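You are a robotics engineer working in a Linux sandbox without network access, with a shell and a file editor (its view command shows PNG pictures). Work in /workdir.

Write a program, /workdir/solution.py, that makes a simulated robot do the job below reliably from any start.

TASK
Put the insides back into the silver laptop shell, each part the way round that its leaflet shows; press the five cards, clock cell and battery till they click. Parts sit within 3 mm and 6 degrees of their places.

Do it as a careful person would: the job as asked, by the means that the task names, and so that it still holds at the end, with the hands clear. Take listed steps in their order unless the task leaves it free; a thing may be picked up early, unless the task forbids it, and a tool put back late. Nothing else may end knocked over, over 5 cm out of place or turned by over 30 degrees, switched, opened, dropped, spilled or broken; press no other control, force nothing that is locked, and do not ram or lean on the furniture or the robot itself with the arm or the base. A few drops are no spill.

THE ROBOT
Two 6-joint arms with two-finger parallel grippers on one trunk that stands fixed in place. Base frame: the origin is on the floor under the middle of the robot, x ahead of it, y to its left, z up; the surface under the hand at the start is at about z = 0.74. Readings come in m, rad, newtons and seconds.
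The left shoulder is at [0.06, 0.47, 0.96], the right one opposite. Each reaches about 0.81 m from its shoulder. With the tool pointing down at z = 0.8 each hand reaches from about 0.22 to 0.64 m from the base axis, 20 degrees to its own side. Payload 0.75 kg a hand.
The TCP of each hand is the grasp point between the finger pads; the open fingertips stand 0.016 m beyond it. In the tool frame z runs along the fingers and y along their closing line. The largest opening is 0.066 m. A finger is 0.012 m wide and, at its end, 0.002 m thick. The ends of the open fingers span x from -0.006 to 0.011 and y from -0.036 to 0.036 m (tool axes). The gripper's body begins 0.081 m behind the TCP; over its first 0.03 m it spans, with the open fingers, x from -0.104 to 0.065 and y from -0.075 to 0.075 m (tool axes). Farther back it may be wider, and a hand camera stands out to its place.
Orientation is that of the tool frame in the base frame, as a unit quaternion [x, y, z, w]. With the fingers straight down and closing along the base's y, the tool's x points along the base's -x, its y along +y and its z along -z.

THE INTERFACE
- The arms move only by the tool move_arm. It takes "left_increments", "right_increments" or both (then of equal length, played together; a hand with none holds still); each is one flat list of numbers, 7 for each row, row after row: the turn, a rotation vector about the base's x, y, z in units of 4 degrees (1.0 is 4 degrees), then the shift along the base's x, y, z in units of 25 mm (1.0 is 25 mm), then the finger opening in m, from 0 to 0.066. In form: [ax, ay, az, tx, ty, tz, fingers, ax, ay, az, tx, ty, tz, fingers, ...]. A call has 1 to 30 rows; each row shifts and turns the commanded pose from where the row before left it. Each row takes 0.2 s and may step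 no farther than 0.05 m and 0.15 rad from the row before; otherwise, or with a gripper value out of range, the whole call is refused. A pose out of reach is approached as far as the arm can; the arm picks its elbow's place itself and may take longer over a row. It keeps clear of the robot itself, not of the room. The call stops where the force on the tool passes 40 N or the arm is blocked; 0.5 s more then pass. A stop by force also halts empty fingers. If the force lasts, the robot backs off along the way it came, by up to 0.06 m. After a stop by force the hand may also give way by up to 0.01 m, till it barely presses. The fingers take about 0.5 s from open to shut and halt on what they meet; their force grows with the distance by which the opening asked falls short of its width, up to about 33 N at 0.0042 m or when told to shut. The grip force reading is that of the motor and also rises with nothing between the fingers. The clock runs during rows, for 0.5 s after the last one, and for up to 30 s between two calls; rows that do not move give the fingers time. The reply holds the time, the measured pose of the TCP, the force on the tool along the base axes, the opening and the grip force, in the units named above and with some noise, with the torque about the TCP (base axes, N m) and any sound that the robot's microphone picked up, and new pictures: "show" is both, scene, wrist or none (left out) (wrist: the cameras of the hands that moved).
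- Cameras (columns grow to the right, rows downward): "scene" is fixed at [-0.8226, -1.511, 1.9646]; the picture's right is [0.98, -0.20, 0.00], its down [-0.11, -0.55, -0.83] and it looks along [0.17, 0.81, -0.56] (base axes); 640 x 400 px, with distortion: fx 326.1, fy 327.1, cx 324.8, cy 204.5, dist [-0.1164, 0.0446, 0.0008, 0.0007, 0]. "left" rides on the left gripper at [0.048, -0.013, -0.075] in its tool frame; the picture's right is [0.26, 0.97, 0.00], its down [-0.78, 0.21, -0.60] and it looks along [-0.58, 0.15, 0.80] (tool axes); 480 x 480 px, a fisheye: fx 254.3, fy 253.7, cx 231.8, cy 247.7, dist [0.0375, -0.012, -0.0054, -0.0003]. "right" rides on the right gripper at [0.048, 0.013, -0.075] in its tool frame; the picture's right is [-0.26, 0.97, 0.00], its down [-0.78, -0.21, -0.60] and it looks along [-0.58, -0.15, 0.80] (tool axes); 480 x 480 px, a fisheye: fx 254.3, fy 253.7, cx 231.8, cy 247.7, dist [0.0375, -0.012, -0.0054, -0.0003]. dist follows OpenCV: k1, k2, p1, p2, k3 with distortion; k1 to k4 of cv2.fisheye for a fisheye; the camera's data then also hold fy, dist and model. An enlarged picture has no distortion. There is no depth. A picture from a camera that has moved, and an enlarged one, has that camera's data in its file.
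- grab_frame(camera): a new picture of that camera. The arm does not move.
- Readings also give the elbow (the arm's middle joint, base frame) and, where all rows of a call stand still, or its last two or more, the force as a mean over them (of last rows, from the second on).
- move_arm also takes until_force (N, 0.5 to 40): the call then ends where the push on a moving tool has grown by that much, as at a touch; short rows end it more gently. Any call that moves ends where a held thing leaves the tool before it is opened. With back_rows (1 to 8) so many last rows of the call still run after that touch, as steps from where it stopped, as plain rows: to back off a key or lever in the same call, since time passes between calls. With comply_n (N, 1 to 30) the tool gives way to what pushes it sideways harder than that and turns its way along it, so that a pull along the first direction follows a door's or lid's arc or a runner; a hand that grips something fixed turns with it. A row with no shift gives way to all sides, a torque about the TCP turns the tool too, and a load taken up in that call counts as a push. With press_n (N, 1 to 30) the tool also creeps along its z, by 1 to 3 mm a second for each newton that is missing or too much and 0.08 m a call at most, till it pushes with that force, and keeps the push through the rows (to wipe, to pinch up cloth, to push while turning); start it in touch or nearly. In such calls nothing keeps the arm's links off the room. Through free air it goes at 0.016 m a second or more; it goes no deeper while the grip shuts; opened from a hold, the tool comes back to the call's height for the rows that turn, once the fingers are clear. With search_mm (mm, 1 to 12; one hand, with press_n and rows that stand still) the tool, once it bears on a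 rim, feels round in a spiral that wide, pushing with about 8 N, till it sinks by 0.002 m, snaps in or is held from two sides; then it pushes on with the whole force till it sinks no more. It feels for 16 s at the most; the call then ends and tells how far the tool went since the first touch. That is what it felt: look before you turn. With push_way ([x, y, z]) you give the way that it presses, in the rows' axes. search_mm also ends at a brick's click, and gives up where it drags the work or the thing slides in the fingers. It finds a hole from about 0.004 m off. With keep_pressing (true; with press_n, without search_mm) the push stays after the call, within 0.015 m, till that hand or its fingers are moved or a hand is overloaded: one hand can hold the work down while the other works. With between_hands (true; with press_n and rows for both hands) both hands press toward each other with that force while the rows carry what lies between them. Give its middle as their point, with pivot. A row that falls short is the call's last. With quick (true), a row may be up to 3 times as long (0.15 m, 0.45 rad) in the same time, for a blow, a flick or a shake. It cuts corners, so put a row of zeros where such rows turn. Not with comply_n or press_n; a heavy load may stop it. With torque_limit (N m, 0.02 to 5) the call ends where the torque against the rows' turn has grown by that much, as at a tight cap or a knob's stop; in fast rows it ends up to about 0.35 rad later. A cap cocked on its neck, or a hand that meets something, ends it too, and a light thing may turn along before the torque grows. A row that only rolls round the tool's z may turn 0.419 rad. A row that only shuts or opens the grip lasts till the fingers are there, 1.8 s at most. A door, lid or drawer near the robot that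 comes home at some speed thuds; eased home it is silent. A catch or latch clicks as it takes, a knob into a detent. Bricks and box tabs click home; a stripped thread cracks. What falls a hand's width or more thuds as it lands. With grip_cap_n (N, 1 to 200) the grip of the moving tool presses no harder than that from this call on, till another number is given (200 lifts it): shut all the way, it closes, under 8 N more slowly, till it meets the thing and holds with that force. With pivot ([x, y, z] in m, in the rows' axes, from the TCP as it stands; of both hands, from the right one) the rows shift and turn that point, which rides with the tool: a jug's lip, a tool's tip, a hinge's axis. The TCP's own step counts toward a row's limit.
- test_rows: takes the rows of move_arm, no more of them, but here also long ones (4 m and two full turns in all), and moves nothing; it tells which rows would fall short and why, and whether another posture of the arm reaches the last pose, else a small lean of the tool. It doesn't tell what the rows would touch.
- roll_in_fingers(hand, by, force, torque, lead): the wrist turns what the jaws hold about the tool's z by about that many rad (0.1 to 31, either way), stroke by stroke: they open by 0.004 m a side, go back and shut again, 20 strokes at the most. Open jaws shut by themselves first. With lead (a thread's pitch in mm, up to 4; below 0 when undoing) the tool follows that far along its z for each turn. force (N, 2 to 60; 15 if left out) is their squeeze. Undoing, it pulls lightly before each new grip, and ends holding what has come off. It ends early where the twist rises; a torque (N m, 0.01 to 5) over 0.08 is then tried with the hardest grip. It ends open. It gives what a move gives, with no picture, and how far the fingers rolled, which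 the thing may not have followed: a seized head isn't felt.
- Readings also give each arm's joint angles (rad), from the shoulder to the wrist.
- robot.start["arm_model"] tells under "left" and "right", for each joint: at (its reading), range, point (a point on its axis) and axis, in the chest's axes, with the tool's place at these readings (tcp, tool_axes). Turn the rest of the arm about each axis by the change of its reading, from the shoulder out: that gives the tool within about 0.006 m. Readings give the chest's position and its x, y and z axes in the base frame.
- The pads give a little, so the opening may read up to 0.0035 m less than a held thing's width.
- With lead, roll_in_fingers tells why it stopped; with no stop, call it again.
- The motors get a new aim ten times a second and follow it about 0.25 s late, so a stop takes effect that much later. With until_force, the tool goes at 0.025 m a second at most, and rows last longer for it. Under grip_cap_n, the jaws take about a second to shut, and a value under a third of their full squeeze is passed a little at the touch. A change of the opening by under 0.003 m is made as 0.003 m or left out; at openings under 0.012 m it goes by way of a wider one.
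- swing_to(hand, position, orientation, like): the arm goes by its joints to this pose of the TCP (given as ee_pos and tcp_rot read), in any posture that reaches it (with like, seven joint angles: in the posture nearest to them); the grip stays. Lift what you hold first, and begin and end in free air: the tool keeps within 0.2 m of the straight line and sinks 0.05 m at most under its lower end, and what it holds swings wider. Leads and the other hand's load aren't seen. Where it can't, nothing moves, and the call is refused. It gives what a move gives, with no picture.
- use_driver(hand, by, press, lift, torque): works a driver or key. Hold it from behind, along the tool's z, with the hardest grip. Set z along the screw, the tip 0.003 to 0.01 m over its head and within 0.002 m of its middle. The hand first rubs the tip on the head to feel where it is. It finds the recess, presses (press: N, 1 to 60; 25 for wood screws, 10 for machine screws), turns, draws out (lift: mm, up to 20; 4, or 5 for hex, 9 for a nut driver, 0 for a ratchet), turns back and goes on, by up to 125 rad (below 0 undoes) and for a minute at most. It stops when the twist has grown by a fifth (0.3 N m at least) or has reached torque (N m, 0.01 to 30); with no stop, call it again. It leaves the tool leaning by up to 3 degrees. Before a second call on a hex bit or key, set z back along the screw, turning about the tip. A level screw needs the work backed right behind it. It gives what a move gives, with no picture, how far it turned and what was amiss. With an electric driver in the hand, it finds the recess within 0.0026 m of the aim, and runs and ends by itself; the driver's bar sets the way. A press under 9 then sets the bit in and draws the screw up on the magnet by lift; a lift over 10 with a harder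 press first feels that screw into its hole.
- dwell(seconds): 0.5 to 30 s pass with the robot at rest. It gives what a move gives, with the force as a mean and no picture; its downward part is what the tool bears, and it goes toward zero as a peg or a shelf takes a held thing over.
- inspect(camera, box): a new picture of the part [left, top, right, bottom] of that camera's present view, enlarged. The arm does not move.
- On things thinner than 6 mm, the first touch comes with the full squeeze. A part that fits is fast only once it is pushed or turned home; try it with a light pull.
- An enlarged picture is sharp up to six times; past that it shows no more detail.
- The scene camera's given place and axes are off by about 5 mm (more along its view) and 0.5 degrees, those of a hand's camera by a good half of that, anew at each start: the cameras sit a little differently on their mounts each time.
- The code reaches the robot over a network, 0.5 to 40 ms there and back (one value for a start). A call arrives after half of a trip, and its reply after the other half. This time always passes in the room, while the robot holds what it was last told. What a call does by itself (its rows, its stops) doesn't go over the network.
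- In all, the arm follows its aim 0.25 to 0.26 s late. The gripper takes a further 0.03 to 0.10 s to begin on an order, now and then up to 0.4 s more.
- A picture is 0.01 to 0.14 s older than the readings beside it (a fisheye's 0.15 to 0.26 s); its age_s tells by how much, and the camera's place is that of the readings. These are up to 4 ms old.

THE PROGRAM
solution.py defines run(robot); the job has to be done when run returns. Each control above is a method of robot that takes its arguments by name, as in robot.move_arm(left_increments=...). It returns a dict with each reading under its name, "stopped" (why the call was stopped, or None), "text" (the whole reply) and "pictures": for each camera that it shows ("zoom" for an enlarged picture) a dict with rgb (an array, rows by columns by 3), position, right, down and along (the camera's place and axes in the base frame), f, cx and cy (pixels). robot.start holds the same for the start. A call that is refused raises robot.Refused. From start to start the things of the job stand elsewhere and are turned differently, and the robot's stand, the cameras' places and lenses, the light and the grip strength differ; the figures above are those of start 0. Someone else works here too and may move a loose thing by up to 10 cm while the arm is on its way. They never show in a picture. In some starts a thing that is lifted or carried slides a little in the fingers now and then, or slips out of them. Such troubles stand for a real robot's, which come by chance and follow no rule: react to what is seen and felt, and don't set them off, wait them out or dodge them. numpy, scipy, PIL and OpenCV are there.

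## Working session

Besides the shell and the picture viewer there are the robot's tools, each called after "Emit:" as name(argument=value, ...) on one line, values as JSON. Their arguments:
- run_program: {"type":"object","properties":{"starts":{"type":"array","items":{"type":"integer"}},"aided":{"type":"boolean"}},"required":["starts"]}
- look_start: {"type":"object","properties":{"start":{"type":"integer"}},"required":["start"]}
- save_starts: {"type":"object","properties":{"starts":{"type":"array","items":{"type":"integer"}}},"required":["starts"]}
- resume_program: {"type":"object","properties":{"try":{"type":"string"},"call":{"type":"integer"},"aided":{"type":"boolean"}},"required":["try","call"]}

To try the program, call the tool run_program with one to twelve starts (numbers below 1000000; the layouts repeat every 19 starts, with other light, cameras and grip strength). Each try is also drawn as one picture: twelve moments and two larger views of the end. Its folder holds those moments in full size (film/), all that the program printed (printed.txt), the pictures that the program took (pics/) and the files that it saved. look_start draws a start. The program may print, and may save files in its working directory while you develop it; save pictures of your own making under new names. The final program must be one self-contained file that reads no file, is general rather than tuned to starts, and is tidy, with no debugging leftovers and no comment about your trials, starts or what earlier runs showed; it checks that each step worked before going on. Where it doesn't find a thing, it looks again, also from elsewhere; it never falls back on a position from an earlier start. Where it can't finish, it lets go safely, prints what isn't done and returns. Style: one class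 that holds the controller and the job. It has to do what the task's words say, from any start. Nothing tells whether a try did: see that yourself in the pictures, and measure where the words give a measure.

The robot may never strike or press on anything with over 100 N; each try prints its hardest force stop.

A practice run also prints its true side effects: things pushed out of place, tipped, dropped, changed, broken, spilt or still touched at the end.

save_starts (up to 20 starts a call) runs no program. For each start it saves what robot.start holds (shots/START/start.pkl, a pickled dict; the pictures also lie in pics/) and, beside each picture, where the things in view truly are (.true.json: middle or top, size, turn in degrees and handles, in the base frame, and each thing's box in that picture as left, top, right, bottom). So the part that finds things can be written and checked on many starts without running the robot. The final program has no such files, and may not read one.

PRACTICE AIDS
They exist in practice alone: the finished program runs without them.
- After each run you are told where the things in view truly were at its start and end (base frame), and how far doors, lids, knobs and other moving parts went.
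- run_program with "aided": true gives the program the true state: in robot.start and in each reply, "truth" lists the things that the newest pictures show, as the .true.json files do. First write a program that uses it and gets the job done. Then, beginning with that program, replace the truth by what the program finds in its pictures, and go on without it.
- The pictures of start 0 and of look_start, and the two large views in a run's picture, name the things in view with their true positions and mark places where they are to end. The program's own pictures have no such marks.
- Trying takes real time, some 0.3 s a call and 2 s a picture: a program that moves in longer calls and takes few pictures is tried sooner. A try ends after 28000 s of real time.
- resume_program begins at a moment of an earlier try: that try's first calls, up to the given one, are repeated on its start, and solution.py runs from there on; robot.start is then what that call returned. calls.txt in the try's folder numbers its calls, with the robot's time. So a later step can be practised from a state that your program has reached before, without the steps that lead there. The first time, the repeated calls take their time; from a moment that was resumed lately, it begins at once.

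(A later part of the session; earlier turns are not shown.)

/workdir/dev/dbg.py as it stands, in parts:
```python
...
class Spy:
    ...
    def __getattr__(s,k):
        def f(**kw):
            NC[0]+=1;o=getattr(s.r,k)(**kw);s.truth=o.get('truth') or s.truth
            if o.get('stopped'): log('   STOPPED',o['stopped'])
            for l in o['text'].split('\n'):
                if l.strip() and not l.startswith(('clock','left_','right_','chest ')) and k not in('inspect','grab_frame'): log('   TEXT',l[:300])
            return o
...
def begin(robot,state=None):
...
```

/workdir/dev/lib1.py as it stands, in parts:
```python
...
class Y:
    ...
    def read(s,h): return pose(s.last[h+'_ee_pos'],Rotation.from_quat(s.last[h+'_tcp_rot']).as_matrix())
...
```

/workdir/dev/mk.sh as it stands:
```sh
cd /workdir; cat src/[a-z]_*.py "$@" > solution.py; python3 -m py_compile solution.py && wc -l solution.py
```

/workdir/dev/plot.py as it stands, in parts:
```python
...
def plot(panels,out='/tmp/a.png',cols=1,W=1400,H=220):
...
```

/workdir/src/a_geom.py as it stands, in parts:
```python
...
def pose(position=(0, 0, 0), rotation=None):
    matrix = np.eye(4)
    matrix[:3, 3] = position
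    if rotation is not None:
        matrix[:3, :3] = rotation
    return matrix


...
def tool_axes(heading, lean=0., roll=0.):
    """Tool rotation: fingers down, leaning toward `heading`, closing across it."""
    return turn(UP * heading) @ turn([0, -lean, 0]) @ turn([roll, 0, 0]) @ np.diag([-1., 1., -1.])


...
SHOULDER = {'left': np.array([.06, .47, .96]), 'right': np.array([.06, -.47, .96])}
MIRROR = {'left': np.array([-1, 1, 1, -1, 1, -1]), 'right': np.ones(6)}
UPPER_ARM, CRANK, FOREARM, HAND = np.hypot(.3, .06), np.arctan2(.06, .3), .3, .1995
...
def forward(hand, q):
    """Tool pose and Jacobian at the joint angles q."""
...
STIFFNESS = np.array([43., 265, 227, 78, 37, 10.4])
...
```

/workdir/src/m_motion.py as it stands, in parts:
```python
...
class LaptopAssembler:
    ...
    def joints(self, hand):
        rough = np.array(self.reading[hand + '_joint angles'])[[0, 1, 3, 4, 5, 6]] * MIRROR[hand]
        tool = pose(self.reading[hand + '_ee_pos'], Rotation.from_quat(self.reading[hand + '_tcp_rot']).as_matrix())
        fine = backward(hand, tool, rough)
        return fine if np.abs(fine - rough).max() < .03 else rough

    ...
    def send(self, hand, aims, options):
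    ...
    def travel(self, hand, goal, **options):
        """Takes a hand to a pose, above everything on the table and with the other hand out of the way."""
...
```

```bash
cd /workdir && cat $(ls -d runs/* | tail -1)/log.txt | cut -c1-330
```

```text
80  > locate blower
81    TEXT left joints allow a turn about the tool's z of: [5.236, -0.873]
82      fit blower q1.00 n453 [-0.3 0.2 0.9 | 0.0 -0.2 -0.1]
82      fit blower q0.34 n178 [0.2 0.3 0.5 | 0.1 0.0 -0.0]
82      fit blower q0.44 n218 [-5.3 -0.2 1.0 | 0.0 0.0 -0.1]
82      fit blower q0.35 n187 [-0.1 -0.3 0.4 | 0.1 0.1 -0.1]
82    route blower c0.7 left w60 tip[ 0.1 -0.   3.5] lean6 
82  > pick blower
83    TEXT left joints allow a turn about the tool's z of: [4.189, -1.745]
84      fit blower q1.00 n638 [-0.2 -0.1 -0.7 | -0.1 -0.2 0.1]
85    TEXT left joints allow a turn about the tool's z of: [4.189, -1.92]
86    TEXT left joints allow a turn about the tool's z of: [4.189, -1.92]
87    TEXT left joints allow a turn about the tool's z of: [4.189, -1.92]
88    TEXT left joints allow a turn about the tool's z of: [4.189, -1.92]
89    TEXT left joints allow a turn about the tool's z of: [4.189, -1.92]
89    lower h -0.2 lag 0.5 miss [ 0.3  0.1  0.2 -1.7] F [1.7 0.4 3.1]
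90    TEXT left joints allow a turn about the tool's z of: [4.189, -1.92]
90    pinch gap 59.1 F 19.5
91    TEXT left joints allow a turn about the tool's z of: [4.189, -1.745]
92      fit blower q1.00 n569 [-0.1 0.0 0.7 | 0.1 0.5 0.2]
93    TEXT left joints allow a turn about the tool's z of: [5.236, -0.873]
94      fit blower q0.99 n553 [-0.0 -0.1 0.1 | -0.4 0.2 0.2]
95      fit shell q0.88 n158 [-0.6 0.0 0.4 | -0.1 0.1 0.0]
96    TEXT left joints allow a turn about the tool's z of: [5.236, -0.873]
97    TEXT left joints allow a turn about the tool's z of: [5.236, -0.873]
97 align [ -1.8   0.9 -17.6  -3.9]
98    TEXT left joints allow a turn about the tool's z of: [5.236, -0.873]
98 align [  0.8  -0.8 -15.1  -3.2]
99    TEXT left joints allow a turn about the tool's z of: [5.236, -0.873]
99 align [  0.7  -0.6 -14.9  -1.9]
100    TEXT left joints allow a turn about the tool's z of: [5.061, -0.873]
100 off (0, 0) [ -0.2  -0.3 -13.4   2.3]
101    TEXT left joints allow a turn about the tool's z of: [5.061, -0.873]
101 press2 [ -0.9   1.1 -10.8   4.9] [-0.9  2.4  4.5] 175.1
102    TEXT left joints allow a turn about the tool's z of: [5.236, -0.873]
102    TEXT the left tool went since the first touch: [0.0001, -0.0003, -0.002]
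102 search [-1.2  0.8  1.8  5.2] [ 4.6  0.3 10.7] 193.0
103    TEXT left joints allow a turn about the tool's z of: [5.236, -0.873]
103 up [  3.3   3.8 -20.3   4.6]
104      fit blower q0.96 n527 [-0.5 -0.1 1.8 | -0.2 0.4 -0.0]
105      fit shell q0.89 n192 [0.3 -0.3 0.4 | -0.1 0.1 -0.1]
106    TEXT left joints allow a turn about the tool's z of: [5.236, -0.873]
107    TEXT left joints allow a turn about the tool's z of: [5.061, -0.873]
107 align [ -0.2   1.5 -17.9   3.2]
108    TEXT left joints allow a turn about the tool's z of: [5.236, -0.873]
108 align [ -0.6   0.2 -17.5   0.4]
109    TEXT left joints allow a turn about the tool's z of: [5.236, -0.873]
109 align [ -0.5  -0.2 -17.3   0.5]
110    TEXT left joints allow a turn about the tool's z of: [5.236, -0.873]
110 off (2, 0) [ -2.5  -0.2 -17.3  -2.3]
111    TEXT left joints allow a turn about the tool's z of: [5.061, -0.873]
111 press2 [ -4.8   1.  -12.5  -4. ] [-6.8  5.4  6.5] 201.6
112    STOPPED stopped in row 10 (left hand): it sank and bears again, or is held from two sides; the commanded pose is now the measured one
112    TEXT left joints allow a turn about the tool's z of: [5.061, -0.873]
112    TEXT the left tool went since the first touch: [0.0006, 0.0, -0.0064]
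112    TEXT stopped in row 10 (left hand): it sank and bears again, or is held from two sides; the commanded pose is now the measured one
112 search [-5.3  0.9 -5.7 -3.7] [ 2.1 -1.1  1.2] 204.0
113    TEXT left joints allow a turn about the tool's z of: [5.236, -0.873]
113 up [ -9.7   3.6 -38.3 -11.3]
114      fit blower q0.58 n354 [0.3 -0.0 -4.4 | -0.6 -2.2 -0.7]
115      fit shell q0.89 n140 [0.5 0.3 0.9 | -0.1 0.1 -0.0]
116    TEXT left joints allow a turn about the tool's z of: [5.236, -0.698]
117    TEXT left joints allow a turn about the tool's z of: [5.236, -0.698]
117 align [ -1.6   0.4 -17.7   2.2]
118    TEXT left joints allow a turn about the tool's z of: [5.236, -0.698]
118 align [  1.5  -0.9 -14.7  -3. ]
119    TEXT left joints allow a turn about the tool's z of: [5.236, -0.698]
119 align [  1.1  -0.6 -14.6  -3.1]
120    TEXT left joints allow a turn about the tool's z of: [5.236, -0.698]
120 off (0, -2) [ -0.6   2.5 -14.6  -3.3]
121    TEXT left joints allow a turn about the tool's z of: [5.236, -0.698]
121 press2 [-1.9  3.4 -2.7 -0.2] [1.  0.6 3.7] 213.2
122    TEXT left joints allow a turn about the tool's z of: [5.236, -0.698]
122    TEXT the left tool went since the first touch: [-0.0002, -0.0003, -0.0021]
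122 search [ -2.1   3.7  -0.6 -11.7] [10.1 -2.2  9.3] 230.3
123    TEXT left joints allow a turn about the tool's z of: [5.236, -0.698]
123 up [  9.9  10.3 -20.5   0.8]
124      fit blower q0.55 n347 [-0.8 -0.4 -1.2 | -0.9 0.6 -0.2]
125      fit shell q0.89 n196 [-0.2 -0.2 0.7 | -0.0 0.2 0.0]
126    TEXT left joints allow a turn about the tool's z of: [5.236, -0.698]
127    TEXT left joints allow a turn about the tool's z of: [5.236, -0.698]
127 align [  1.    2.3 -18.    6.8]
128    TEXT left joints allow a turn about the tool's z of: [5.236, -0.698]
128 align [  0.6   1.3 -17.3   6.8]
129    TEXT left joints allow a turn about the tool's z of: [5.236, -0.698]
129 align [  0.2  -1.1 -17.   -3. ]
130    TEXT left joints allow a turn about the tool's z of: [5.236, -0.698]
130 off (-1.5, 1.5) [  2.8  -2.9 -16.8  -7.2]
131    TEXT left joints allow a turn about the tool's z of: [5.236, -0.698]
131 press2 [ 1.5 -1.9 -4.7 -5.4] [-0.5 -1.7  2.7] 238.8
132    TEXT left joints allow a turn about the tool's z of: [5.236, -0.698]
132    TEXT the left tool went since the first touch: [0.0001, -0.0001, -0.0025]
132 search [ 0.2 -1.4  5.  -8. ] [ 6.1 -2.2 10.1] 256.3
133    TEXT left joints allow a turn about the tool's z of: [5.236, -0.698]
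133 up [  1.3   0.4 -18.9 -10.2]
134      fit blower q0.74 n393 [-1.6 -0.5 3.9 | -0.7 -2.3 1.2]
135      fit shell q0.90 n183 [0.0 0.3 0.7 | -0.1 0.2 0.0]
136    TEXT left joints allow a turn about the tool's z of: [5.236, -0.698]
137    TEXT left joints allow a turn about the tool's z of: [5.236, -0.698]
137 align [  1.4   1.2 -15.5   1.2]
138    TEXT left joints allow a turn about the tool's z of: [5.236, -0.698]
138 align [ -1.3   0.6 -14.5   5.2]
139    TEXT left joints allow a turn about the tool's z of: [5.236, -0.698]
139 align [ -0.9   0.1 -14.5   6.7]
140    TEXT left joints allow a turn about the tool's z of: [5.236, -0.698]
140 off (3, 2) [ -3.2  -2.1 -14.5  -6. ]
141    TEXT left joints allow a turn about the tool's z of: [5.236, -0.698]
141 press2 [-4.8 -1.  -6.2 -5.8] [-5.8  3.9  7.6] 265.2
142    TEXT left joints allow a turn about the tool's z of: [5.236, -0.698]
142    TEXT the left tool went since the first touch: [0.0046, -0.0008, -0.0055]
142 search [ -9.8  -0.3  -0.7 -42.3] [ 7.8 -1.7  7.4] 281.9
143    TEXT left joints allow a turn about the tool's z of: [5.236, -0.698]
143 up [  0.3   8.1 -25.7 -30.4]
144      fit blower q0.69 n408 [2.6 0.5 3.6 | -0.8 -10.3 -1.6]
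145      fit shell q0.91 n186 [0.3 0.4 0.8 | 0.0 0.1 -0.1]
```

```bash
cd /workdir && sed -i "s/if l.strip() and not l.startswith(('clock','left_','right_','chest '))/if l.strip() and not l.startswith(('clock','left_','right_','chest ','left joints','right joints','stopped'))/" dev/dbg.py && cat > dev/t22.py <<'E'
def run(robot):
    a=begin(robot,'038_start9/state0080.pkl');h='left';D=[]
    a.travel(h,pose((.45,.16,.80),tool_axes(-.5,.1)))
    def go(aims,tag):
        a.send(h,aims,{});r=a.reading
        D.append((tag,r['clock'],np.array(aims),a.joints(h),r[h+'_joint angles'],r[h+'_elbow'],r[h+'_ee_pos'],r[h+'_tcp_rot'],r[h+'_ft_force'],r[h+'_wrist_torque']))
    go([a.aim[h]],'s');go([a.aim[h]],'s');go([a.aim[h]]*10,'s')
    st=np.array([.001,.0015,.0015,.0007,.0007,.001])
    for s,n in((-1,25),(1,30),(-1,12)):
        for k in range(n): go([a.aim[h]+s*st],'ramp')
    for k in range(3): go([a.aim[h]]*5,'s')
    rng=np.random.default_rng(0);base=a.aim[h].copy()
    for k in range(24):
        n=[2,6,15][k%3];t=base+rng.uniform(-1,1,6)*[.03,.03,.03,.02,.02,.03]
        go(list(np.linspace(a.aim[h],t,n+1)[1:]),'move%d'%n);go([a.aim[h]]*3,'s')
    pickle.dump(D,open('D.pkl','wb'))
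E
bash dev/mk.sh dev/dbg.py dev/t22.py
```

```text
1324 solution.py
```

Emit:
resume_program(try="038_start9", call=80)

```text
start 9: the program ran to its end; ended at 291 s after 123 calls; force stops 0; side effects: none; picture: runs/041_start9/film.png
truly, at the start (base frame, m): silver laptop shell middle [0.421, 0.04, 0.749], turned -89.0 degrees; blue main board middle [0.354, 0.369, 0.748], turned -95.0 degrees; black blower middle [0.329, 0.545, 0.745], turned -86.0 degrees; disk caddy middle [0.444, 0.527, 0.745], turned 101.0 degrees; slim disc drive middle [0.316, -0.251, 0.747], turned 165.0 degrees; card reader middle [0.396, -0.404, 0.744], turned -58.0 degrees; small port board middle [0.292, -0.381, 0.744], turned -64.0 degrees; yellow charging jack middle [0.268, -0.084, 0.747], turned -32.0 degrees; small speaker middle [0.712, 0.35, 0.746], turned 12.0 degrees; left lid hinge middle [0.695, 0.496, 0.766], turned 149.0 degrees; small speaker middle [0.605, -0.086, 0.746], turned -115.0 degrees; right lid hinge middle [0.694, 0.422, 0.766], turned 77.0 degrees; copper heat pipe middle [0.586, 0.324, 0.751], turned -59.0 degrees; dual core chip middle [0.657, -0.421, 0.755], turned -6.0 degrees; long battery block middle [0.628, 0.073, 0.749], turned -88.0 degrees; memory card middle [0.677, -0.226, 0.754], turned -96.0 degrees
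truly, at the end (base frame, m): silver laptop shell middle [0.421, 0.04, 0.749], turned -89.0 degrees; blue main board middle [0.354, 0.369, 0.748], turned -95.0 degrees; black blower middle [0.329, 0.545, 0.745], turned -86.0 degrees; disk caddy middle [0.444, 0.527, 0.745], turned 101.0 degrees; slim disc drive middle [0.316, -0.251, 0.747], turned 165.0 degrees; card reader middle [0.396, -0.404, 0.744], turned -58.0 degrees; yellow charging jack middle [0.268, -0.084, 0.747], turned -32.0 degrees; small speaker middle [0.712, 0.35, 0.746], turned 12.0 degrees; left lid hinge middle [0.695, 0.496, 0.766], turned 149.0 degrees; right lid hinge middle [0.694, 0.422, 0.766], turned 77.0 degrees; copper heat pipe middle [0.586, 0.324, 0.751], turned -59.0 degrees; dual core chip middle [0.657, -0.421, 0.755], turned -6.0 degrees; long battery block middle [0.628, 0.073, 0.749], turned -88.0 degrees; memory card middle [0.677, -0.226, 0.754], turned -96.0 degrees; memory card middle [0.67, -0.291, 0.754], turned 84.0 degrees; storage card middle [0.668, -0.354, 0.754], turned -96.0 degrees
```

```bash
cd /workdir && cat dev/plot.py; python3 -c "import matplotlib" ; cat > dev/id1.py <<'E'
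exec(open('src/a_geom.py').read())
import pickle,glob
np.set_printoptions(precision=1,suppress=True,linewidth=200)
D=pickle.load(open(sorted(glob.glob('runs/*/D.pkl'))[-1],'rb'))
q0=D[0][3];pa=D[0][2][-1];pq=q0
for tag,t,aims,q,ja,el,ee,rot,F,T in D:
    qq=np.array(ja)[[0,1,3,4,5,6]]*MIRROR['left'];e=np.array(el)-SHOULDER['left']
    q=(q+qq)/2;q[1]=np.arctan2(np.hypot(*e[:2]),e[2])-CRANK
    print('%-6s'%tag,'da',(aims[-1]-pa)*1e3,'dq',(q-pq)*1e3,'lead',(aims[-1]-q)*1e3,F);pa=aims[-1];pq=q
E
python3 dev/id1.py
```

```text
import cv2,numpy as np
def plot(panels,out='/tmp/a.png',cols=1,W=1400,H=220):
    ims=[];col=[(200,0,0),(0,0,220),(0,150,0),(0,150,200),(150,0,150),(90,90,90)]
    for title,series in panels:
        im=np.full((H,W,3),255,np.uint8)
        xs=np.concatenate([np.asarray(s[0],float) for s in series]);ys=np.concatenate([np.asarray(s[1],float) for s in series])
        x0,x1,y0,y1=xs.min(),xs.max()+1e-9,ys.min(),ys.max()+1e-9
        f=lambda x,y:np.c_[50+(np.asarray(x)-x0)/(x1-x0)*(W-60),H-15-(np.asarray(y)-y0)/(y1-y0)*(H-30)].astype(int)
        for lo,hi,ax in((x0,x1,0),(y0,y1,1)):
            st=10**np.floor(np.log10((hi-lo)/2));st*=(2 if (hi-lo)/st>12 else 1)
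            for v in np.arange(np.ceil(lo/st)*st,hi,st):
                a=f([v,v],[y0,y1]) if ax==0 else f([x0,x1],[v,v])
                cv2.line(im,tuple(map(int,a[0])),tuple(map(int,a[1])),(225,225,225));cv2.putText(im,'%g'%round(v,6),(int(a[0][0])-5,H-3) if ax==0 else (2,int(a[0][1])+4),0,.35,(0,0,0))
        for i,s in enumerate(series):
            p=f(s[0],s[1])
            if len(s)<3: cv2.polylines(im,[p.astype(np.int32)],False,col[i%6],1,cv2.LINE_AA)
            for a in p: cv2.circle(im,tuple(map(int,a)),2,col[i%6],-1)
        cv2.putText(im,title,(55,12),0,.45,(0,0,0));ims.append(im)
    while len(ims)%cols: ims.append(ims[0]*0+255)
    cv2.imwrite(out,np.vstack([np.hstack(ims[i:i+cols]) for i in range(0,len(ims),cols)]))
s      da [0. 0. 0. 0. 0. 0.] dq [ 0.3 -0.1 -1.7 -0.2  1.3  0.2] lead [ -4.7 -15.1  -2.8   1.6  -0.7  -4.8] [-6.9, 3.8, 2.8]
s      da [0. 0. 0. 0. 0. 0.] dq [ 0.2  0.  -1.  -0.5  2.3  0.5] lead [ -4.9 -15.1  -1.8   2.1  -3.   -5.3] [-5.5, 4.8, 1.8]
s      da [0. 0. 0. 0. 0. 0.] dq [-0.3  2.1 -0.6  0.5 -1.1 -0.6] lead [ -4.6 -17.3  -1.2   1.6  -1.9  -4.7] [-5.6, 4.2, 1.3]
ramp   da [-1.  -1.5 -1.5 -0.7 -0.7 -1. ] dq [-0.1  0.  -1.6  3.1 -1.9 -2.4] lead [ -5.5 -18.8  -1.2  -2.3  -0.7  -3.3] [-1.2, 0.6, 0.8]
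ramp   da [-1.  -1.5 -1.5 -0.7 -0.7 -1. ] dq [-1.9  0.  -0.1  0.1  0.1 -2.9] lead [ -4.6 -20.3  -2.6  -3.   -1.5  -1.4] [-3.5, 3.8, 0.2]
ramp   da [-1.  -1.5 -1.5 -0.7 -0.7 -1. ] dq [-0.9  0.  -0.2 -2.1  1.5  0.9] lead [ -4.7 -21.8  -3.9  -1.6  -3.7  -3.3] [-3.3, 3.1, 0.8]
ramp   da [-1.  -1.5 -1.5 -0.7 -0.7 -1. ] dq [-0.1  0.   0.  -1.5  2.2 -0.9] lead [ -5.6 -23.3  -5.4  -0.8  -6.6  -3.4] [-3.9, 3.9, -1.0]
ramp   da [-1.  -1.5 -1.5 -0.7 -0.7 -1. ] dq [-0.4  0.  -1.6  1.1 -2.2 -2. ] lead [ -6.1 -24.8  -5.3  -2.6  -5.1  -2.4] [-5.1, 5.1, -1.1]
ramp   da [-1.  -1.5 -1.5 -0.7 -0.7 -1. ] dq [-1.4  1.7 -4.8 -0.5  2.5 -2.2] lead [ -5.7 -27.9  -2.   -2.8  -8.3  -1.3] [-5.2, 5.3, 0.0]
ramp   da [-1.  -1.5 -1.5 -0.7 -0.7 -1. ] dq [-1.7  0.   0.3  0.6 -0.8 -2. ] lead [ -5.1 -29.4  -3.8  -4.1  -8.2  -0.3] [-2.2, 2.3, -1.1]
ramp   da [-1.  -1.5 -1.5 -0.7 -0.7 -1. ] dq [-0.1  0.  -5.9  0.   3.7 -1.1] lead [ -5.9 -30.9   0.6  -4.8 -12.6  -0.2] [-3.6, 3.8, -1.4]
ramp   da [-1.  -1.5 -1.5 -0.7 -0.7 -1. ] dq [ -0.5  -1.6   0.3  -2.1 -14.4   0. ] lead [ -6.4 -30.8  -1.2  -3.5   1.   -1.2] [5.2, -3.7, -1.7]
ramp   da [-1.  -1.5 -1.5 -0.7 -0.7 -1. ] dq [-0.9  0.  -0.1 -1.1 -0.3  0.7] lead [ -6.5 -32.3  -2.6  -3.1   0.7  -2.9] [-1.1, 1.5, -2.3]
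ramp   da [-1.  -1.5 -1.5 -0.7 -0.7 -1. ] dq [-0.2  0.   0.3 -0.5  6.8  0.1] lead [ -7.3 -33.8  -4.4  -3.2  -6.8  -4. ] [-2.2, 2.1, -3.4]
ramp   da [-1.  -1.5 -1.5 -0.7 -0.7 -1. ] dq [-0.3  0.  -1.8 -2.6 -2.5  0.3] lead [ -8.  -35.3  -4.1  -1.4  -5.   -5.3] [-0.7, 1.1, -2.1]
ramp   da [-1.  -1.5 -1.5 -0.7 -0.7 -1. ] dq [-0.1  0.  -1.9  0.1  0.1 -1.3] lead [ -9.  -36.8  -3.8  -2.1  -5.8  -5. ] [-1.8, 1.2, -3.3]
ramp   da [-1.  -1.5 -1.5 -0.7 -0.7 -1. ] dq [-1.6 -2.7 -0.6 -2.1 -2.3  0.2] lead [ -8.4 -35.6  -4.6  -0.8  -4.2  -6.2] [1.9, -1.9, -2.5]
ramp   da [-1.  -1.5 -1.5 -0.7 -0.7 -1. ] dq [-1.8  0.8 -1.9 -0.9  0.3 -2.4] lead [ -7.6 -37.9  -4.2  -0.6  -5.1  -4.8] [0.7, 0.2, -3.9]
ramp   da [-1.  -1.5 -1.5 -0.7 -0.7 -1. ] dq [ 0.   0.   0.5 -2.6 -1.  -0. ] lead [ -8.6 -39.4  -6.3   1.3  -4.8  -5.8] [4.1, -1.7, -4.1]
ramp   da [-1.  -1.5 -1.5 -0.7 -0.7 -1. ] dq [-1.3 -0.7 -1.   0.  -7.6 -0.6] lead [ -8.3 -40.2  -6.8   0.6   2.1  -6.2] [4.0, -2.5, -4.7]
ramp   da [-1.  -1.5 -1.5 -0.7 -0.7 -1. ] dq [-1.8 -4.6  0.5  0.1 -1.2 -1.8] lead [ -7.5 -37.1  -8.8  -0.2   2.6  -5.4] [2.6, -2.4, -5.0]
ramp   da [-1.  -1.5 -1.5 -0.7 -0.7 -1. ] dq [-2.5  0.  -3.2  1.3  9.  -4.4] lead [ -6.  -38.6  -7.1  -2.1  -7.1  -2. ] [-0.7, 1.3, -5.0]
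ramp   da [-1.  -1.5 -1.5 -0.7 -0.7 -1. ] dq [ 0.3  0.  -1.5 -1.6 -6.6 -0.3] lead [ -7.3 -40.1  -7.2  -1.3  -1.2  -2.7] [0.3, 0.2, -4.5]
ramp   da [-1.  -1.5 -1.5 -0.7 -0.7 -1. ] dq [-1.7 -2.3  0.   0.1  1.8 -2.2] lead [ -6.7 -39.3  -8.7  -2.1  -3.7  -1.4] [-0.5, 1.1, -4.0]
ramp   da [-1.  -1.5 -1.5 -0.7 -0.7 -1. ] dq [-0.3 -5.7  0.1 -0.4 -4.9 -0.4] lead [ -7.4 -35.2 -10.4  -2.4   0.5  -2. ] [4.2, -1.5, -3.4]
ramp   da [-1.  -1.5 -1.5 -0.7 -0.7 -1. ] dq [-1.7  2.3 -3.  -0.5  4.   0.5] lead [ -6.7 -39.   -8.9  -2.6  -4.2  -3.5] [-0.8, 2.1, -4.0]
ramp   da [-1.  -1.5 -1.5 -0.7 -0.7 -1. ] dq [ 0.  -2.3 -4.2 -2.1  0.3  0.6] lead [ -7.7 -38.2  -6.2  -1.2  -5.2  -5.1] [-2.1, 2.4, -4.5]
ramp   da [-1.  -1.5 -1.5 -0.7 -0.7 -1. ] dq [ -3.4  -2.1   0.7   0.4 -11.   -5.6] lead [ -5.3 -37.6  -8.3  -2.3   5.1  -0.6] [5.0, -4.2, -4.6]
ramp   da [1.  1.5 1.5 0.7 0.7 1. ] dq [ 0.   0.  -1.2 -0.1  5.   1. ] lead [ -4.3 -36.1  -5.7  -1.6   0.8  -0.6] [1.9, -1.4, -3.7]
ramp   da [1.  1.5 1.5 0.7 0.7 1. ] dq [ 0.2  0.   1.  -0.6 -1.7  0.5] lead [ -3.5 -34.6  -5.2  -0.3   3.2  -0. ] [4.5, -2.8, -3.3]
ramp   da [1.  1.5 1.5 0.7 0.7 1. ] dq [-0.2  0.   0.1  0.5 -1.9  1.5] lead [ -2.3 -33.1  -3.8  -0.1   5.8  -0.6] [4.3, -3.2, -3.2]
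ramp   da [1.  1.5 1.5 0.7 0.7 1. ] dq [ 0.4  0.  -0.2  2.5  7.3 -2.4] lead [ -1.7 -31.6  -2.2  -1.9  -0.9   2.8] [4.0, -2.7, -1.8]
ramp   da [1.  1.5 1.5 0.7 0.7 1. ] dq [-0.4  0.   0.5  1.2 -4.8 -1. ] lead [ -0.2 -30.1  -1.1  -2.4   4.6   4.9] [8.1, -6.7, -1.3]
ramp   da [1.  1.5 1.5 0.7 0.7 1. ] dq [ 0.  -2.  -0.5  0.8  2.1  5.5] lead [  0.7 -26.6   0.9  -2.5   3.2   0.4] [2.9, -2.8, -0.7]
ramp   da [1.  1.5 1.5 0.7 0.7 1. ] dq [ 0.1  0.  -0.2  0.6  7.4 -1.4] lead [  1.7 -25.1   2.6  -2.4  -3.5   2.8] [-0.5, -0.3, -1.3]
ramp   da [1.  1.5 1.5 0.7 0.7 1. ] dq [ 0.2  0.   0.4 -0.6 -2.1  1.7] lead [  2.5 -23.6   3.7  -1.1  -0.6   2.1] [4.8, -4.3, -0.7]
ramp   da [1.  1.5 1.5 0.7 0.7 1. ] dq [ 0.1 -1.4  1.2 -0.1 -0.1  2.1] lead [  3.4 -20.7   4.   -0.3   0.1   1. ] [2.9, -3.9, 0.2]
ramp   da [1.  1.5 1.5 0.7 0.7 1. ] dq [ 1.9  0.   2.9 -0.1 -3.9  2.4] lead [  2.5 -19.2   2.6   0.5   4.7  -0.5] [3.1, -3.0, 1.2]
ramp   da [1.  1.5 1.5 0.7 0.7 1. ] dq [ 1.4  0.   0.8  1.9 12.7  0.9] lead [  2.1 -17.7   3.3  -0.7  -7.3  -0.4] [-5.4, 3.6, 1.6]
ramp   da [1.  1.5 1.5 0.7 0.7 1. ] dq [ 0.1  0.  -0.3  0.5 -1.3 -0.2] lead [  3.  -16.2   5.1  -0.5  -5.3   0.9] [-1.4, 0.4, 0.7]
ramp   da [1.  1.5 1.5 0.7 0.7 1. ] dq [ 1.4  1.7  4.5 -0.  -7.8  1.4] lead [  2.7 -16.4   2.1   0.2   3.2   0.5] [1.6, -2.6, 2.1]
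ramp   da [1.  1.5 1.5 0.7 0.7 1. ] dq [ 0.6  2.1 -0.   0.9  5.5  1.6] lead [  3.1 -17.1   3.6   0.   -1.6  -0.1] [-4.3, 1.6, 1.5]
ramp   da [1.  1.5 1.5 0.7 0.7 1. ] dq [-0.1  0.   1.6  0.5 -2.4 -0.3] lead [  4.2 -15.6   3.4   0.2   1.5   1.2] [2.6, -3.1, 3.5]
ramp   da [1.  1.5 1.5 0.7 0.7 1. ] dq [0.2 0.  0.  2.  3.2 1.6] lead [  5.  -14.1   4.9  -1.1  -1.    0.6] [-0.8, 0.2, 2.9]
ramp   da [1.  1.5 1.5 0.7 0.7 1. ] dq [ 1.6  0.   4.7 -0.7 -2.3  1.9] lead [  4.4 -12.6   1.8   0.3   2.1  -0.3] [1.7, -1.5, 2.3]
ramp   da [1.  1.5 1.5 0.7 0.7 1. ] dq [ 0.   1.6  0.2  2.2  3.4 -1.8] lead [  5.4 -12.7   3.1  -1.2  -0.6   2.5] [-1.5, 0.4, 2.5]
ramp   da [1.  1.5 1.5 0.7 0.7 1. ] dq [ 1.4  2.5  0.3 -0.6 -1.7  1.7] lead [  5.  -13.8   4.3   0.1   1.8   1.8] [0.2, -1.7, 3.5]
ramp   da [1.  1.5 1.5 0.7 0.7 1. ] dq [-0.   0.   2.1  4.7 -1.1 -0.4] lead [  6.  -12.3   3.7  -3.9   3.7   3.2] [-0.7, -0.1, 2.9]
ramp   da [1.  1.5 1.5 0.7 0.7 1. ] dq [ 0.2  0.   4.3  0.5 -3.3 -0.1] lead [  6.9 -10.8   0.9  -3.7   7.7   4.4] [1.5, -2.5, 3.1]
ramp   da [1.  1.5 1.5 0.7 0.7 1. ] dq [ 2.   4.4  0.7 -0.7  6.1  5.3] lead [  5.9 -13.6   1.7  -2.3   2.3   0.1] [-2.0, 0.2, 3.0]
ramp   da [1.  1.5 1.5 0.7 0.7 1. ] dq [ 1.6  0.   1.  -0.6  0.6  1.4] lead [  5.3 -12.1   2.2  -1.    2.4  -0.3] [2.1, -1.8, 2.8]
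ramp   da [1.  1.5 1.5 0.7 0.7 1. ] dq [ 2.   1.7  4.7  0.4 -3.2  2.3] lead [  4.3 -12.3  -1.   -0.8   6.3  -1.6] [2.3, -3.4, 1.9]
ramp   da [1.  1.5 1.5 0.7 0.7 1. ] dq [-0.3  0.   0.2  3.2  3.9 -1.2] lead [  5.7 -10.8   0.2  -3.2   3.1   0.6] [-1.2, 0.8, 2.3]
ramp   da [1.  1.5 1.5 0.7 0.7 1. ] dq [ 1.2  3.7 -0.4  0.5 -0.4 -0.1] lead [  5.5 -13.1   2.1  -3.1   4.2   1.7] [-0.8, -0.6, 2.8]
ramp   da [1.  1.5 1.5 0.7 0.7 1. ] dq [0.5 0.  1.5 1.5 0.2 1.2] lead [  6.  -11.6   2.1  -3.9   4.7   1.6] [-0.8, -0.1, 2.8]
ramp   da [1.  1.5 1.5 0.7 0.7 1. ] dq [ 3.3  3.9 -0.3  0.5 12.   3. ] lead [  3.7 -13.9   3.9  -3.7  -6.6  -0.5] [-4.4, 3.1, 1.4]
ramp   da [1.  1.5 1.5 0.7 0.7 1. ] dq [ 0.7  2.9 -0.8 -0.6  0.9  1.5] lead [  4.  -15.4   6.2  -2.5  -6.8  -1. ] [-0.4, 0.1, 2.5]
ramp   da [1.  1.5 1.5 0.7 0.7 1. ] dq [ 0.2  1.4  1.8 -0.1 -7.7  2.2] lead [  4.8 -15.3   5.9  -1.7   1.5  -2.1] [1.6, -2.5, 3.0]
ramp   da [-1.  -1.5 -1.5 -0.7 -0.7 -1. ] dq [ 0.9  0.   2.6  0.   3.2 -0.6] lead [  2.9 -16.8   1.9  -2.4  -2.3  -2.5] [-2.1, 1.9, 1.4]
ramp   da [-1.  -1.5 -1.5 -0.7 -0.7 -1. ] dq [ 0.1  0.  -0.5  0.   4.4  0.1] lead [  1.9 -18.3   0.9  -3.2  -7.4  -3.6] [-6.3, 3.9, 1.2]
ramp   da [-1.  -1.5 -1.5 -0.7 -0.7 -1. ] dq [-0.4  0.  -0.2 -1.  -5.1 -1.4] lead [  1.3 -19.8  -0.5  -2.9  -3.1  -3.2] [-2.1, 1.9, 1.1]
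ramp   da [-1.  -1.5 -1.5 -0.7 -0.7 -1. ] dq [-0.   0.  -0.4 -0.   0.2 -0. ] lead [  0.3 -21.3  -1.6  -3.6  -3.9  -4.2] [-2.1, 1.0, 0.6]
ramp   da [-1.  -1.5 -1.5 -0.7 -0.7 -1. ] dq [ 0.5  0.  -0.1 -1.1 -4.9 -1.6] lead [ -1.2 -22.8  -3.   -3.2   0.3  -3.5] [0.6, -1.4, -0.5]
ramp   da [-1.  -1.5 -1.5 -0.7 -0.7 -1. ] dq [-0.2  0.   0.   0.5 -1.9 -0.4] lead [ -2.  -24.3  -4.5  -4.4   1.5  -4.1] [-2.2, 2.6, -1.5]
ramp   da [-1.  -1.5 -1.5 -0.7 -0.7 -1. ] dq [ 0.1  0.  -2.5 -0.5  8.   0.4] lead [ -3.1 -25.8  -3.5  -4.6  -7.2  -5.5] [-5.6, 5.2, -0.9]
ramp   da [-1.  -1.5 -1.5 -0.7 -0.7 -1. ] dq [ 0.2  0.   0.7 -0.6 -1.6  0.5] lead [ -4.3 -27.3  -5.7  -4.7  -6.3  -6.9] [-4.2, 3.2, -1.3]
ramp   da [-1.  -1.5 -1.5 -0.7 -0.7 -1. ] dq [-0.2  0.  -4.8  0.6  1.9 -2.5] lead [ -5.  -28.8  -2.4  -6.   -8.9  -5.4] [-2.3, 1.5, -1.8]
ramp   da [-1.  -1.5 -1.5 -0.7 -0.7 -1. ] dq [ 0.3  0.   0.2 -8.8 -5.4  1. ] lead [ -6.4 -30.3  -4.1   2.2  -4.1  -7.4] [-1.2, 0.9, -1.7]
ramp   da [-1.  -1.5 -1.5 -0.7 -0.7 -1. ] dq [-0.2  0.  -1.8  1.1 -2.8 -2.8] lead [ -7.2 -31.8  -3.8   0.4  -2.   -5.6] [1.7, -1.4, -2.6]
ramp   da [-1.  -1.5 -1.5 -0.7 -0.7 -1. ] dq [-0.2  0.  -0.3  1.6 -3.  -1.8] lead [ -7.9 -33.3  -5.   -1.9   0.3  -4.8] [1.9, -0.2, -3.5]
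s      da [0. 0. 0. 0. 0. 0.] dq [-0.1  0.  -0.6  0.   0.6 -0.1] lead [ -7.8 -33.3  -4.4  -1.9  -0.3  -4.7] [1.0, -0.4, -2.6]
s      da [0. 0. 0. 0. 0. 0.] dq [-1.1 -4.3  0.9  0.6 -1.2 -0.9] lead [ -6.8 -29.   -5.3  -2.5   0.9  -3.8] [1.3, 0.0, -2.4]
s      da [0. 0. 0. 0. 0. 0.] dq [-0.2  0.  -1.4  1.   0.5 -0.7] lead [ -6.6 -29.   -3.8  -3.5   0.4  -3.2] [2.0, 0.5, -2.7]
move2  da [  8.2 -13.8 -27.5 -19.3  12.5  24.8] dq [  0.4   0.  -27.1 -17.9  19.5  21.9] lead [  1.2 -42.8  -4.3  -5.   -6.6  -0.3] [-0.7, -0.4, -5.1]
s      da [0. 0. 0. 0. 0. 0.] dq [ 0.   0.  -2.1  0.   1.9  0.5] lead [  1.2 -42.8  -2.2  -5.   -8.5  -0.8] [-1.5, -0.1, -5.3]
move6  da [ -1.8  27.6  30.2  36.7   0.1 -54.6] dq [ -0.3   0.   24.2  30.1  -9.6 -47.3] lead [ -0.4 -15.2   3.8   1.7   1.2  -8.1] [1.5, -2.7, 1.7]
s      da [0. 0. 0. 0. 0. 0.] dq [ 0.   0.   1.   0.  -1.5  0. ] lead [ -0.4 -15.2   2.9   1.7   2.7  -8.2] [2.5, -1.7, 1.6]
move15 da [ 15.  -41.8  11.2 -30.4   1.9  32.3] dq [ 12.  -17.    5.2 -25.1   8.5  19.3] lead [  2.7 -40.    8.8  -3.5  -3.9   4.9] [6.4, -6.1, -3.9]
s      da [0. 0. 0. 0. 0. 0.] dq [ 0.1  0.   0.1 -0.   0.   0.1] lead [  2.6 -40.    8.6  -3.5  -3.9   4.8] [5.2, -5.0, -2.7]
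move2  da [-33.5  23.3 -42.1  -2.1  -7.7   6.3] dq [-25.9  -1.4 -26.3  -1.2  -2.6  10.2] lead [ -5.  -15.3  -7.1  -4.3  -9.    1. ] [-6.9, 6.4, 0.8]
s      da [0. 0. 0. 0. 0. 0.] dq [ 0.1  0.  -0.3 -0.6 -1.2  0.4] lead [ -5.1 -15.3  -6.9  -3.8  -7.8   0.6] [-6.4, 5.4, 0.5]
move6  da [18.9 -2.3 58.1 34.3  0.6  0.2] dq [12.2  1.  40.8 25.9 -1.7  6.1] lead [  1.6 -18.6  10.5   4.6  -5.5  -5.3] [3.1, -2.2, 1.3]
s      da [0. 0. 0. 0. 0. 0.] dq [-0.2  0.   1.8  1.1 -0.4 -2. ] lead [  1.8 -18.6   8.7   3.5  -5.1  -3.3] [3.6, -2.6, 0.9]
move15 da [  4.4   0.3 -51.7 -10.4  -6.4 -20.4] dq [  3.2   2.1 -39.1  -6.2  -0.4 -14.3] lead [  3.  -20.4  -3.9  -0.7 -11.1  -9.5] [-6.2, 4.8, -0.7]
s      da [0. 0. 0. 0. 0. 0.] dq [ 0.2  1.8 -0.  -0.6 -0.9  0.5] lead [  2.8 -22.3  -3.8  -0.1 -10.2 -10. ] [-6.5, 3.7, -0.2]
move2  da [-12.2  30.   47.9 -14.5   1.8   0.7] dq [-1.9 21.5 28.6 -9.9 -3.3 -5.2] lead [ -7.4 -13.7  15.5  -4.8  -5.1  -4. ] [1.3, -0.7, 3.2]
s      da [0. 0. 0. 0. 0. 0.] dq [-1.2  0.   1.7 -1.1  0.8  1.4] lead [ -6.2 -13.7  13.8  -3.7  -5.8  -5.4] [2.5, -1.1, 3.1]
move6  da [  6.5 -33.1 -32.5  21.3 -13.8  18.1] dq [ -0.1  -8.3 -14.8  16.8 -14.3   9.9] lead [  0.4 -38.4  -4.    0.9  -5.3   2.8] [-0.5, 0.4, -5.0]
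s      da [0. 0. 0. 0. 0. 0.] dq [-0.1  0.  -1.5 -0.   1.3  0.9] lead [  0.5 -38.4  -2.4   0.9  -6.7   1.9] [-1.3, -0.5, -4.6]
move15 da [-30.6  29.7  23.7 -26.   26.  -33.9] dq [-23.6   2.1  15.3 -20.5  20.1 -23.1] lead [ -6.5 -10.8   6.   -4.7  -0.8  -8.9] [2.3, -1.3, 2.8]
s      da [0. 0. 0. 0. 0. 0.] dq [-1.1  0.   1.7 -0.  -0.6 -0. ] lead [ -5.4 -10.8   4.3  -4.7  -0.2  -8.9] [1.3, -1.1, 3.4]
move2  da [ 15.1 -40.9 -20.2  22.3 -25.8  -0.4] dq [  5.5 -10.8 -15.   21.5 -14.7  -6.2] lead [  4.2 -41.   -0.9  -3.9 -11.4  -3.1] [-0.2, -0.8, -5.8]
s      da [0. 0. 0. 0. 0. 0.] dq [ 0.2  0.  -1.9 -0.6 -1.1  1.5] lead [  4.  -41.    1.   -3.3 -10.2  -4.6] [-1.4, 0.3, -5.7]
move6  da [  4.1   2.9 -21.6  -8.6   2.7  37.2] dq [  4.7  -1.7 -18.8  -9.    3.2  33.2] lead [  3.4 -36.5  -1.7  -2.9 -10.7  -0.6] [-0.4, -0.9, -3.3]
s      da [0. 0. 0. 0. 0. 0.] dq [ 2.1  0.   0.1 -1.8 -1.9  4. ] lead [  1.4 -36.5  -1.8  -1.1  -8.8  -4.6] [0.1, -1.6, -3.7]
move15 da [-12.3  44.6  16.5 -19.   13.2  15.3] dq [ -2.2  24.1   4.6 -20.    7.8  15.8] lead [ -8.7 -16.   10.1  -0.1  -3.4  -5.1] [-0.9, 0.9, 3.2]
s      da [0. 0. 0. 0. 0. 0.] dq [-0.1  0.   0.5  0.  -0.6 -0.1] lead [ -8.6 -16.    9.6  -0.1  -2.9  -5. ] [-1.1, 1.4, 2.6]
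move2  da [14.5  0.7  8.1 12.8 -0.4  4.1] dq [ 0.3  0.   3.4 10.8  3.   1.9] lead [  5.5 -15.2  14.3   1.9  -6.2  -2.8] [1.4, -2.3, 1.7]
s      da [0. 0. 0. 0. 0. 0.] dq [ 1.2  0.   0.8 -0.  -0.7  0.2] lead [  4.3 -15.2  13.5   1.9  -5.6  -2.9] [0.8, -0.7, 2.5]
move6  da [ 30.5 -29.7  15.5   2.9  -3.6 -12.6] dq [29.8 -4.1 16.6  5.9 -4.  -7. ] lead [  5.1 -40.8  12.4  -1.1  -5.2  -8.5] [8.0, -6.5, -4.7]
s      da [0. 0. 0. 0. 0. 0.] dq [ 0.1  0.   0.1 -0.   0.2  0.1] lead [  5.  -40.8  12.3  -1.1  -5.4  -8.6] [7.6, -6.0, -3.9]
move15 da [-32.1  16.5  -2.8  17.4 -16.6  -3.4] dq [-19.   -0.7   2.7  15.8  -8.   -8.5] lead [ -8.1 -23.6   6.8   0.5 -13.9  -3.5] [-3.7, 4.2, 0.6]
s      da [0. 0. 0. 0. 0. 0.] dq [-0.3  0.   0.4  0.6 -2.1 -0.6] lead [ -7.8 -23.6   6.3  -0.  -11.8  -2.9] [-2.5, 2.5, 0.9]
move2  da [ 30.8  14.  -41.8  -2.7  34.7  13.7] dq [ 21.    8.5 -33.8   0.1  31.5   7.1] lead [  2.  -18.1  -1.7  -2.8  -8.6   3.6] [-9.2, 5.6, 1.2]
s      da [0. 0. 0. 0. 0. 0.] dq [ 0.   0.  -2.  -0.   0.5  0. ] lead [  1.9 -18.1   0.3  -2.8  -9.1   3.6] [-8.7, 5.3, 1.6]
move6  da [-46.7   0.3  52.5  -1.7 -20.  -43.5] dq [-38.    1.1  42.4  -1.5 -25.2 -37.5] lead [ -6.8 -18.9  10.4  -2.9  -3.9  -2.4] [2.5, -1.7, 1.6]
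s      da [0. 0. 0. 0. 0. 0.] dq [-0.1  0.   0.8  0.  -1.3 -0.1] lead [ -6.7 -18.9   9.7  -2.9  -2.6  -2.4] [2.3, -0.1, 2.6]
move15 da [ 39.2  -2.9 -37.4 -11.3  -1.5  41.9] dq [ 28.8   0.4 -30.2 -11.4   5.   42.5] lead [  3.7 -22.3   2.4  -2.9  -9.1  -2.9] [-4.2, 3.1, -0.4]
s      da [0. 0. 0. 0. 0. 0.] dq [ 0.7  0.  -0.7  0.   0.5 -1. ] lead [  3.  -22.3   3.1  -2.9  -9.5  -1.9] [-4.4, 2.3, 0.0]
move2  da [-45.7 -11.5  20.9 -20.4  11.1 -54.9] dq [-38.1   0.5   1.6 -18.3  15.  -49.2] lead [ -4.6 -34.2  22.4  -5.  -13.5  -7.6] [4.6, -3.7, -0.6]
s      da [0. 0. 0. 0. 0. 0.] dq [-0.1  0.  -0.5 -1.5  1.1 -0.8] lead [ -4.5 -34.2  22.9  -3.5 -14.6  -6.8] [4.7, -3.6, -0.3]
move6  da [ 43.  -13.2  18.9   1.5   4.9   3. ] dq [39.8 -4.5 21.1 -3.5  1.4  4.3] lead [ -1.2 -42.9  20.7   1.6 -11.1  -8. ] [7.4, -7.7, -4.0]
s      da [0. 0. 0. 0. 0. 0.] dq [ 0.1  0.   0.1 -0.   0.   0.1] lead [ -1.3 -42.9  20.5   1.6 -11.1  -8.1] [6.2, -6.1, -4.0]
move15 da [-24.8  -4.9   2.2  19.8 -23.3  10.5] dq [-13.9  -5.3   8.8  14.9 -26.6   6.3] lead [-12.2 -42.5  14.    6.5  -7.8  -3.9] [7.5, -5.8, -3.0]
s      da [0. 0. 0. 0. 0. 0.] dq [-1.   0.  -0.   0.   0.1 -0. ] lead [-11.2 -42.5  14.    6.5  -7.9  -3.9] [7.7, -6.0, -2.8]
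move2  da [ 32.6 -12.3 -50.5 -11.   13.1  18.7] dq [ 22.3  -8.8 -34.2  -4.8   8.6  20.5] lead [ -0.9 -46.   -2.3   0.4  -3.5  -5.6] [-0.6, 0.0, -4.9]
s      da [0. 0. 0. 0. 0. 0.] dq [ 0.2 -2.2 -0.3 -1.6 -0.2  1.6] lead [ -1.1 -43.8  -2.    2.   -3.3  -7.2] [-0.7, 0.8, -4.6]
move6  da [-4.7 20.1  9.8  5.   9.3  4.3] dq [ 0.  -1.9 -1.8  1.5 10.4  6.3] lead [ -5.8 -21.8   9.6   5.5  -4.5  -9.2] [-2.7, 2.6, 1.2]
s      da [0. 0. 0. 0. 0. 0.] dq [ 0.   0.  -1.  -0.  -0.1  1. ] lead [ -5.8 -21.8  10.6   5.5  -4.4 -10.2] [-3.5, 1.5, 1.5]
move15 da [  9.  -11.5  15.9   7.2   1.2 -28.9] dq [  2.9   0.   13.7   8.8   3.9 -28.1] lead [  0.2 -33.2  12.7   4.   -7.  -10.9] [7.6, -6.2, -1.5]
s      da [0. 0. 0. 0. 0. 0.] dq [ 0.2  0.   0.3 -0.  -0.2  0.2] lead [  0.  -33.2  12.4   4.   -6.9 -11.1] [6.7, -5.9, -1.4]Traceback (most recent call last):
  File "<string>", line 1, in <module>
    import matplotlib
ModuleNotFoundError: No module named 'matplotlib'
```

```bash
cd /workdir && cat > dev/id2.py <<'E'
exec(open('src/a_geom.py').read());exec(open('dev/plot.py').read())
import pickle,glob
np.set_printoptions(precision=1,suppress=True,linewidth=200)
D=pickle.load(open(sorted(glob.glob('runs/*/D.pkl'))[-1],'rb'))
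A=np.array([d[2][-1] for d in D]);Q=np.array([np.array(d[4])[[0,1,3,4,5,6]]*MIRROR['left'] for d in D]);Q2=np.array([d[3] for d in D])
T=np.array([forward('left',d[3])[1].T@np.r_[d[8],d[9]] for d in D])
n=np.arange(len(D));P=[]
for j in range(6):
    k=STIFFNESS[j];c=(A[:70,j]-Q[:70,j]+T[:70,j]/k).mean()
    P.append(('joint %d: aim-q(read) blue, aim-q(fine) red, -tau/k green'%j,[(n,(A-Q)[:,j]*1e3),(n,(A-Q2)[:,j]*1e3),(n,(-T[:,j]/k+c)*1e3)]))
    print(j,np.polyfit((A-Q)[:70,j],T[:70,j],1))
plot(P,H=200,W=1500)
E
python3 dev/id2.py
```

```text
0 [-34.1  -0.1]
1 [-117.9   -2.7]
2 [-143.7    0.3]
3 [-6.4 -0. ]
4 [-116.2   -0.2]
5 [-20.3  -0. ]
```

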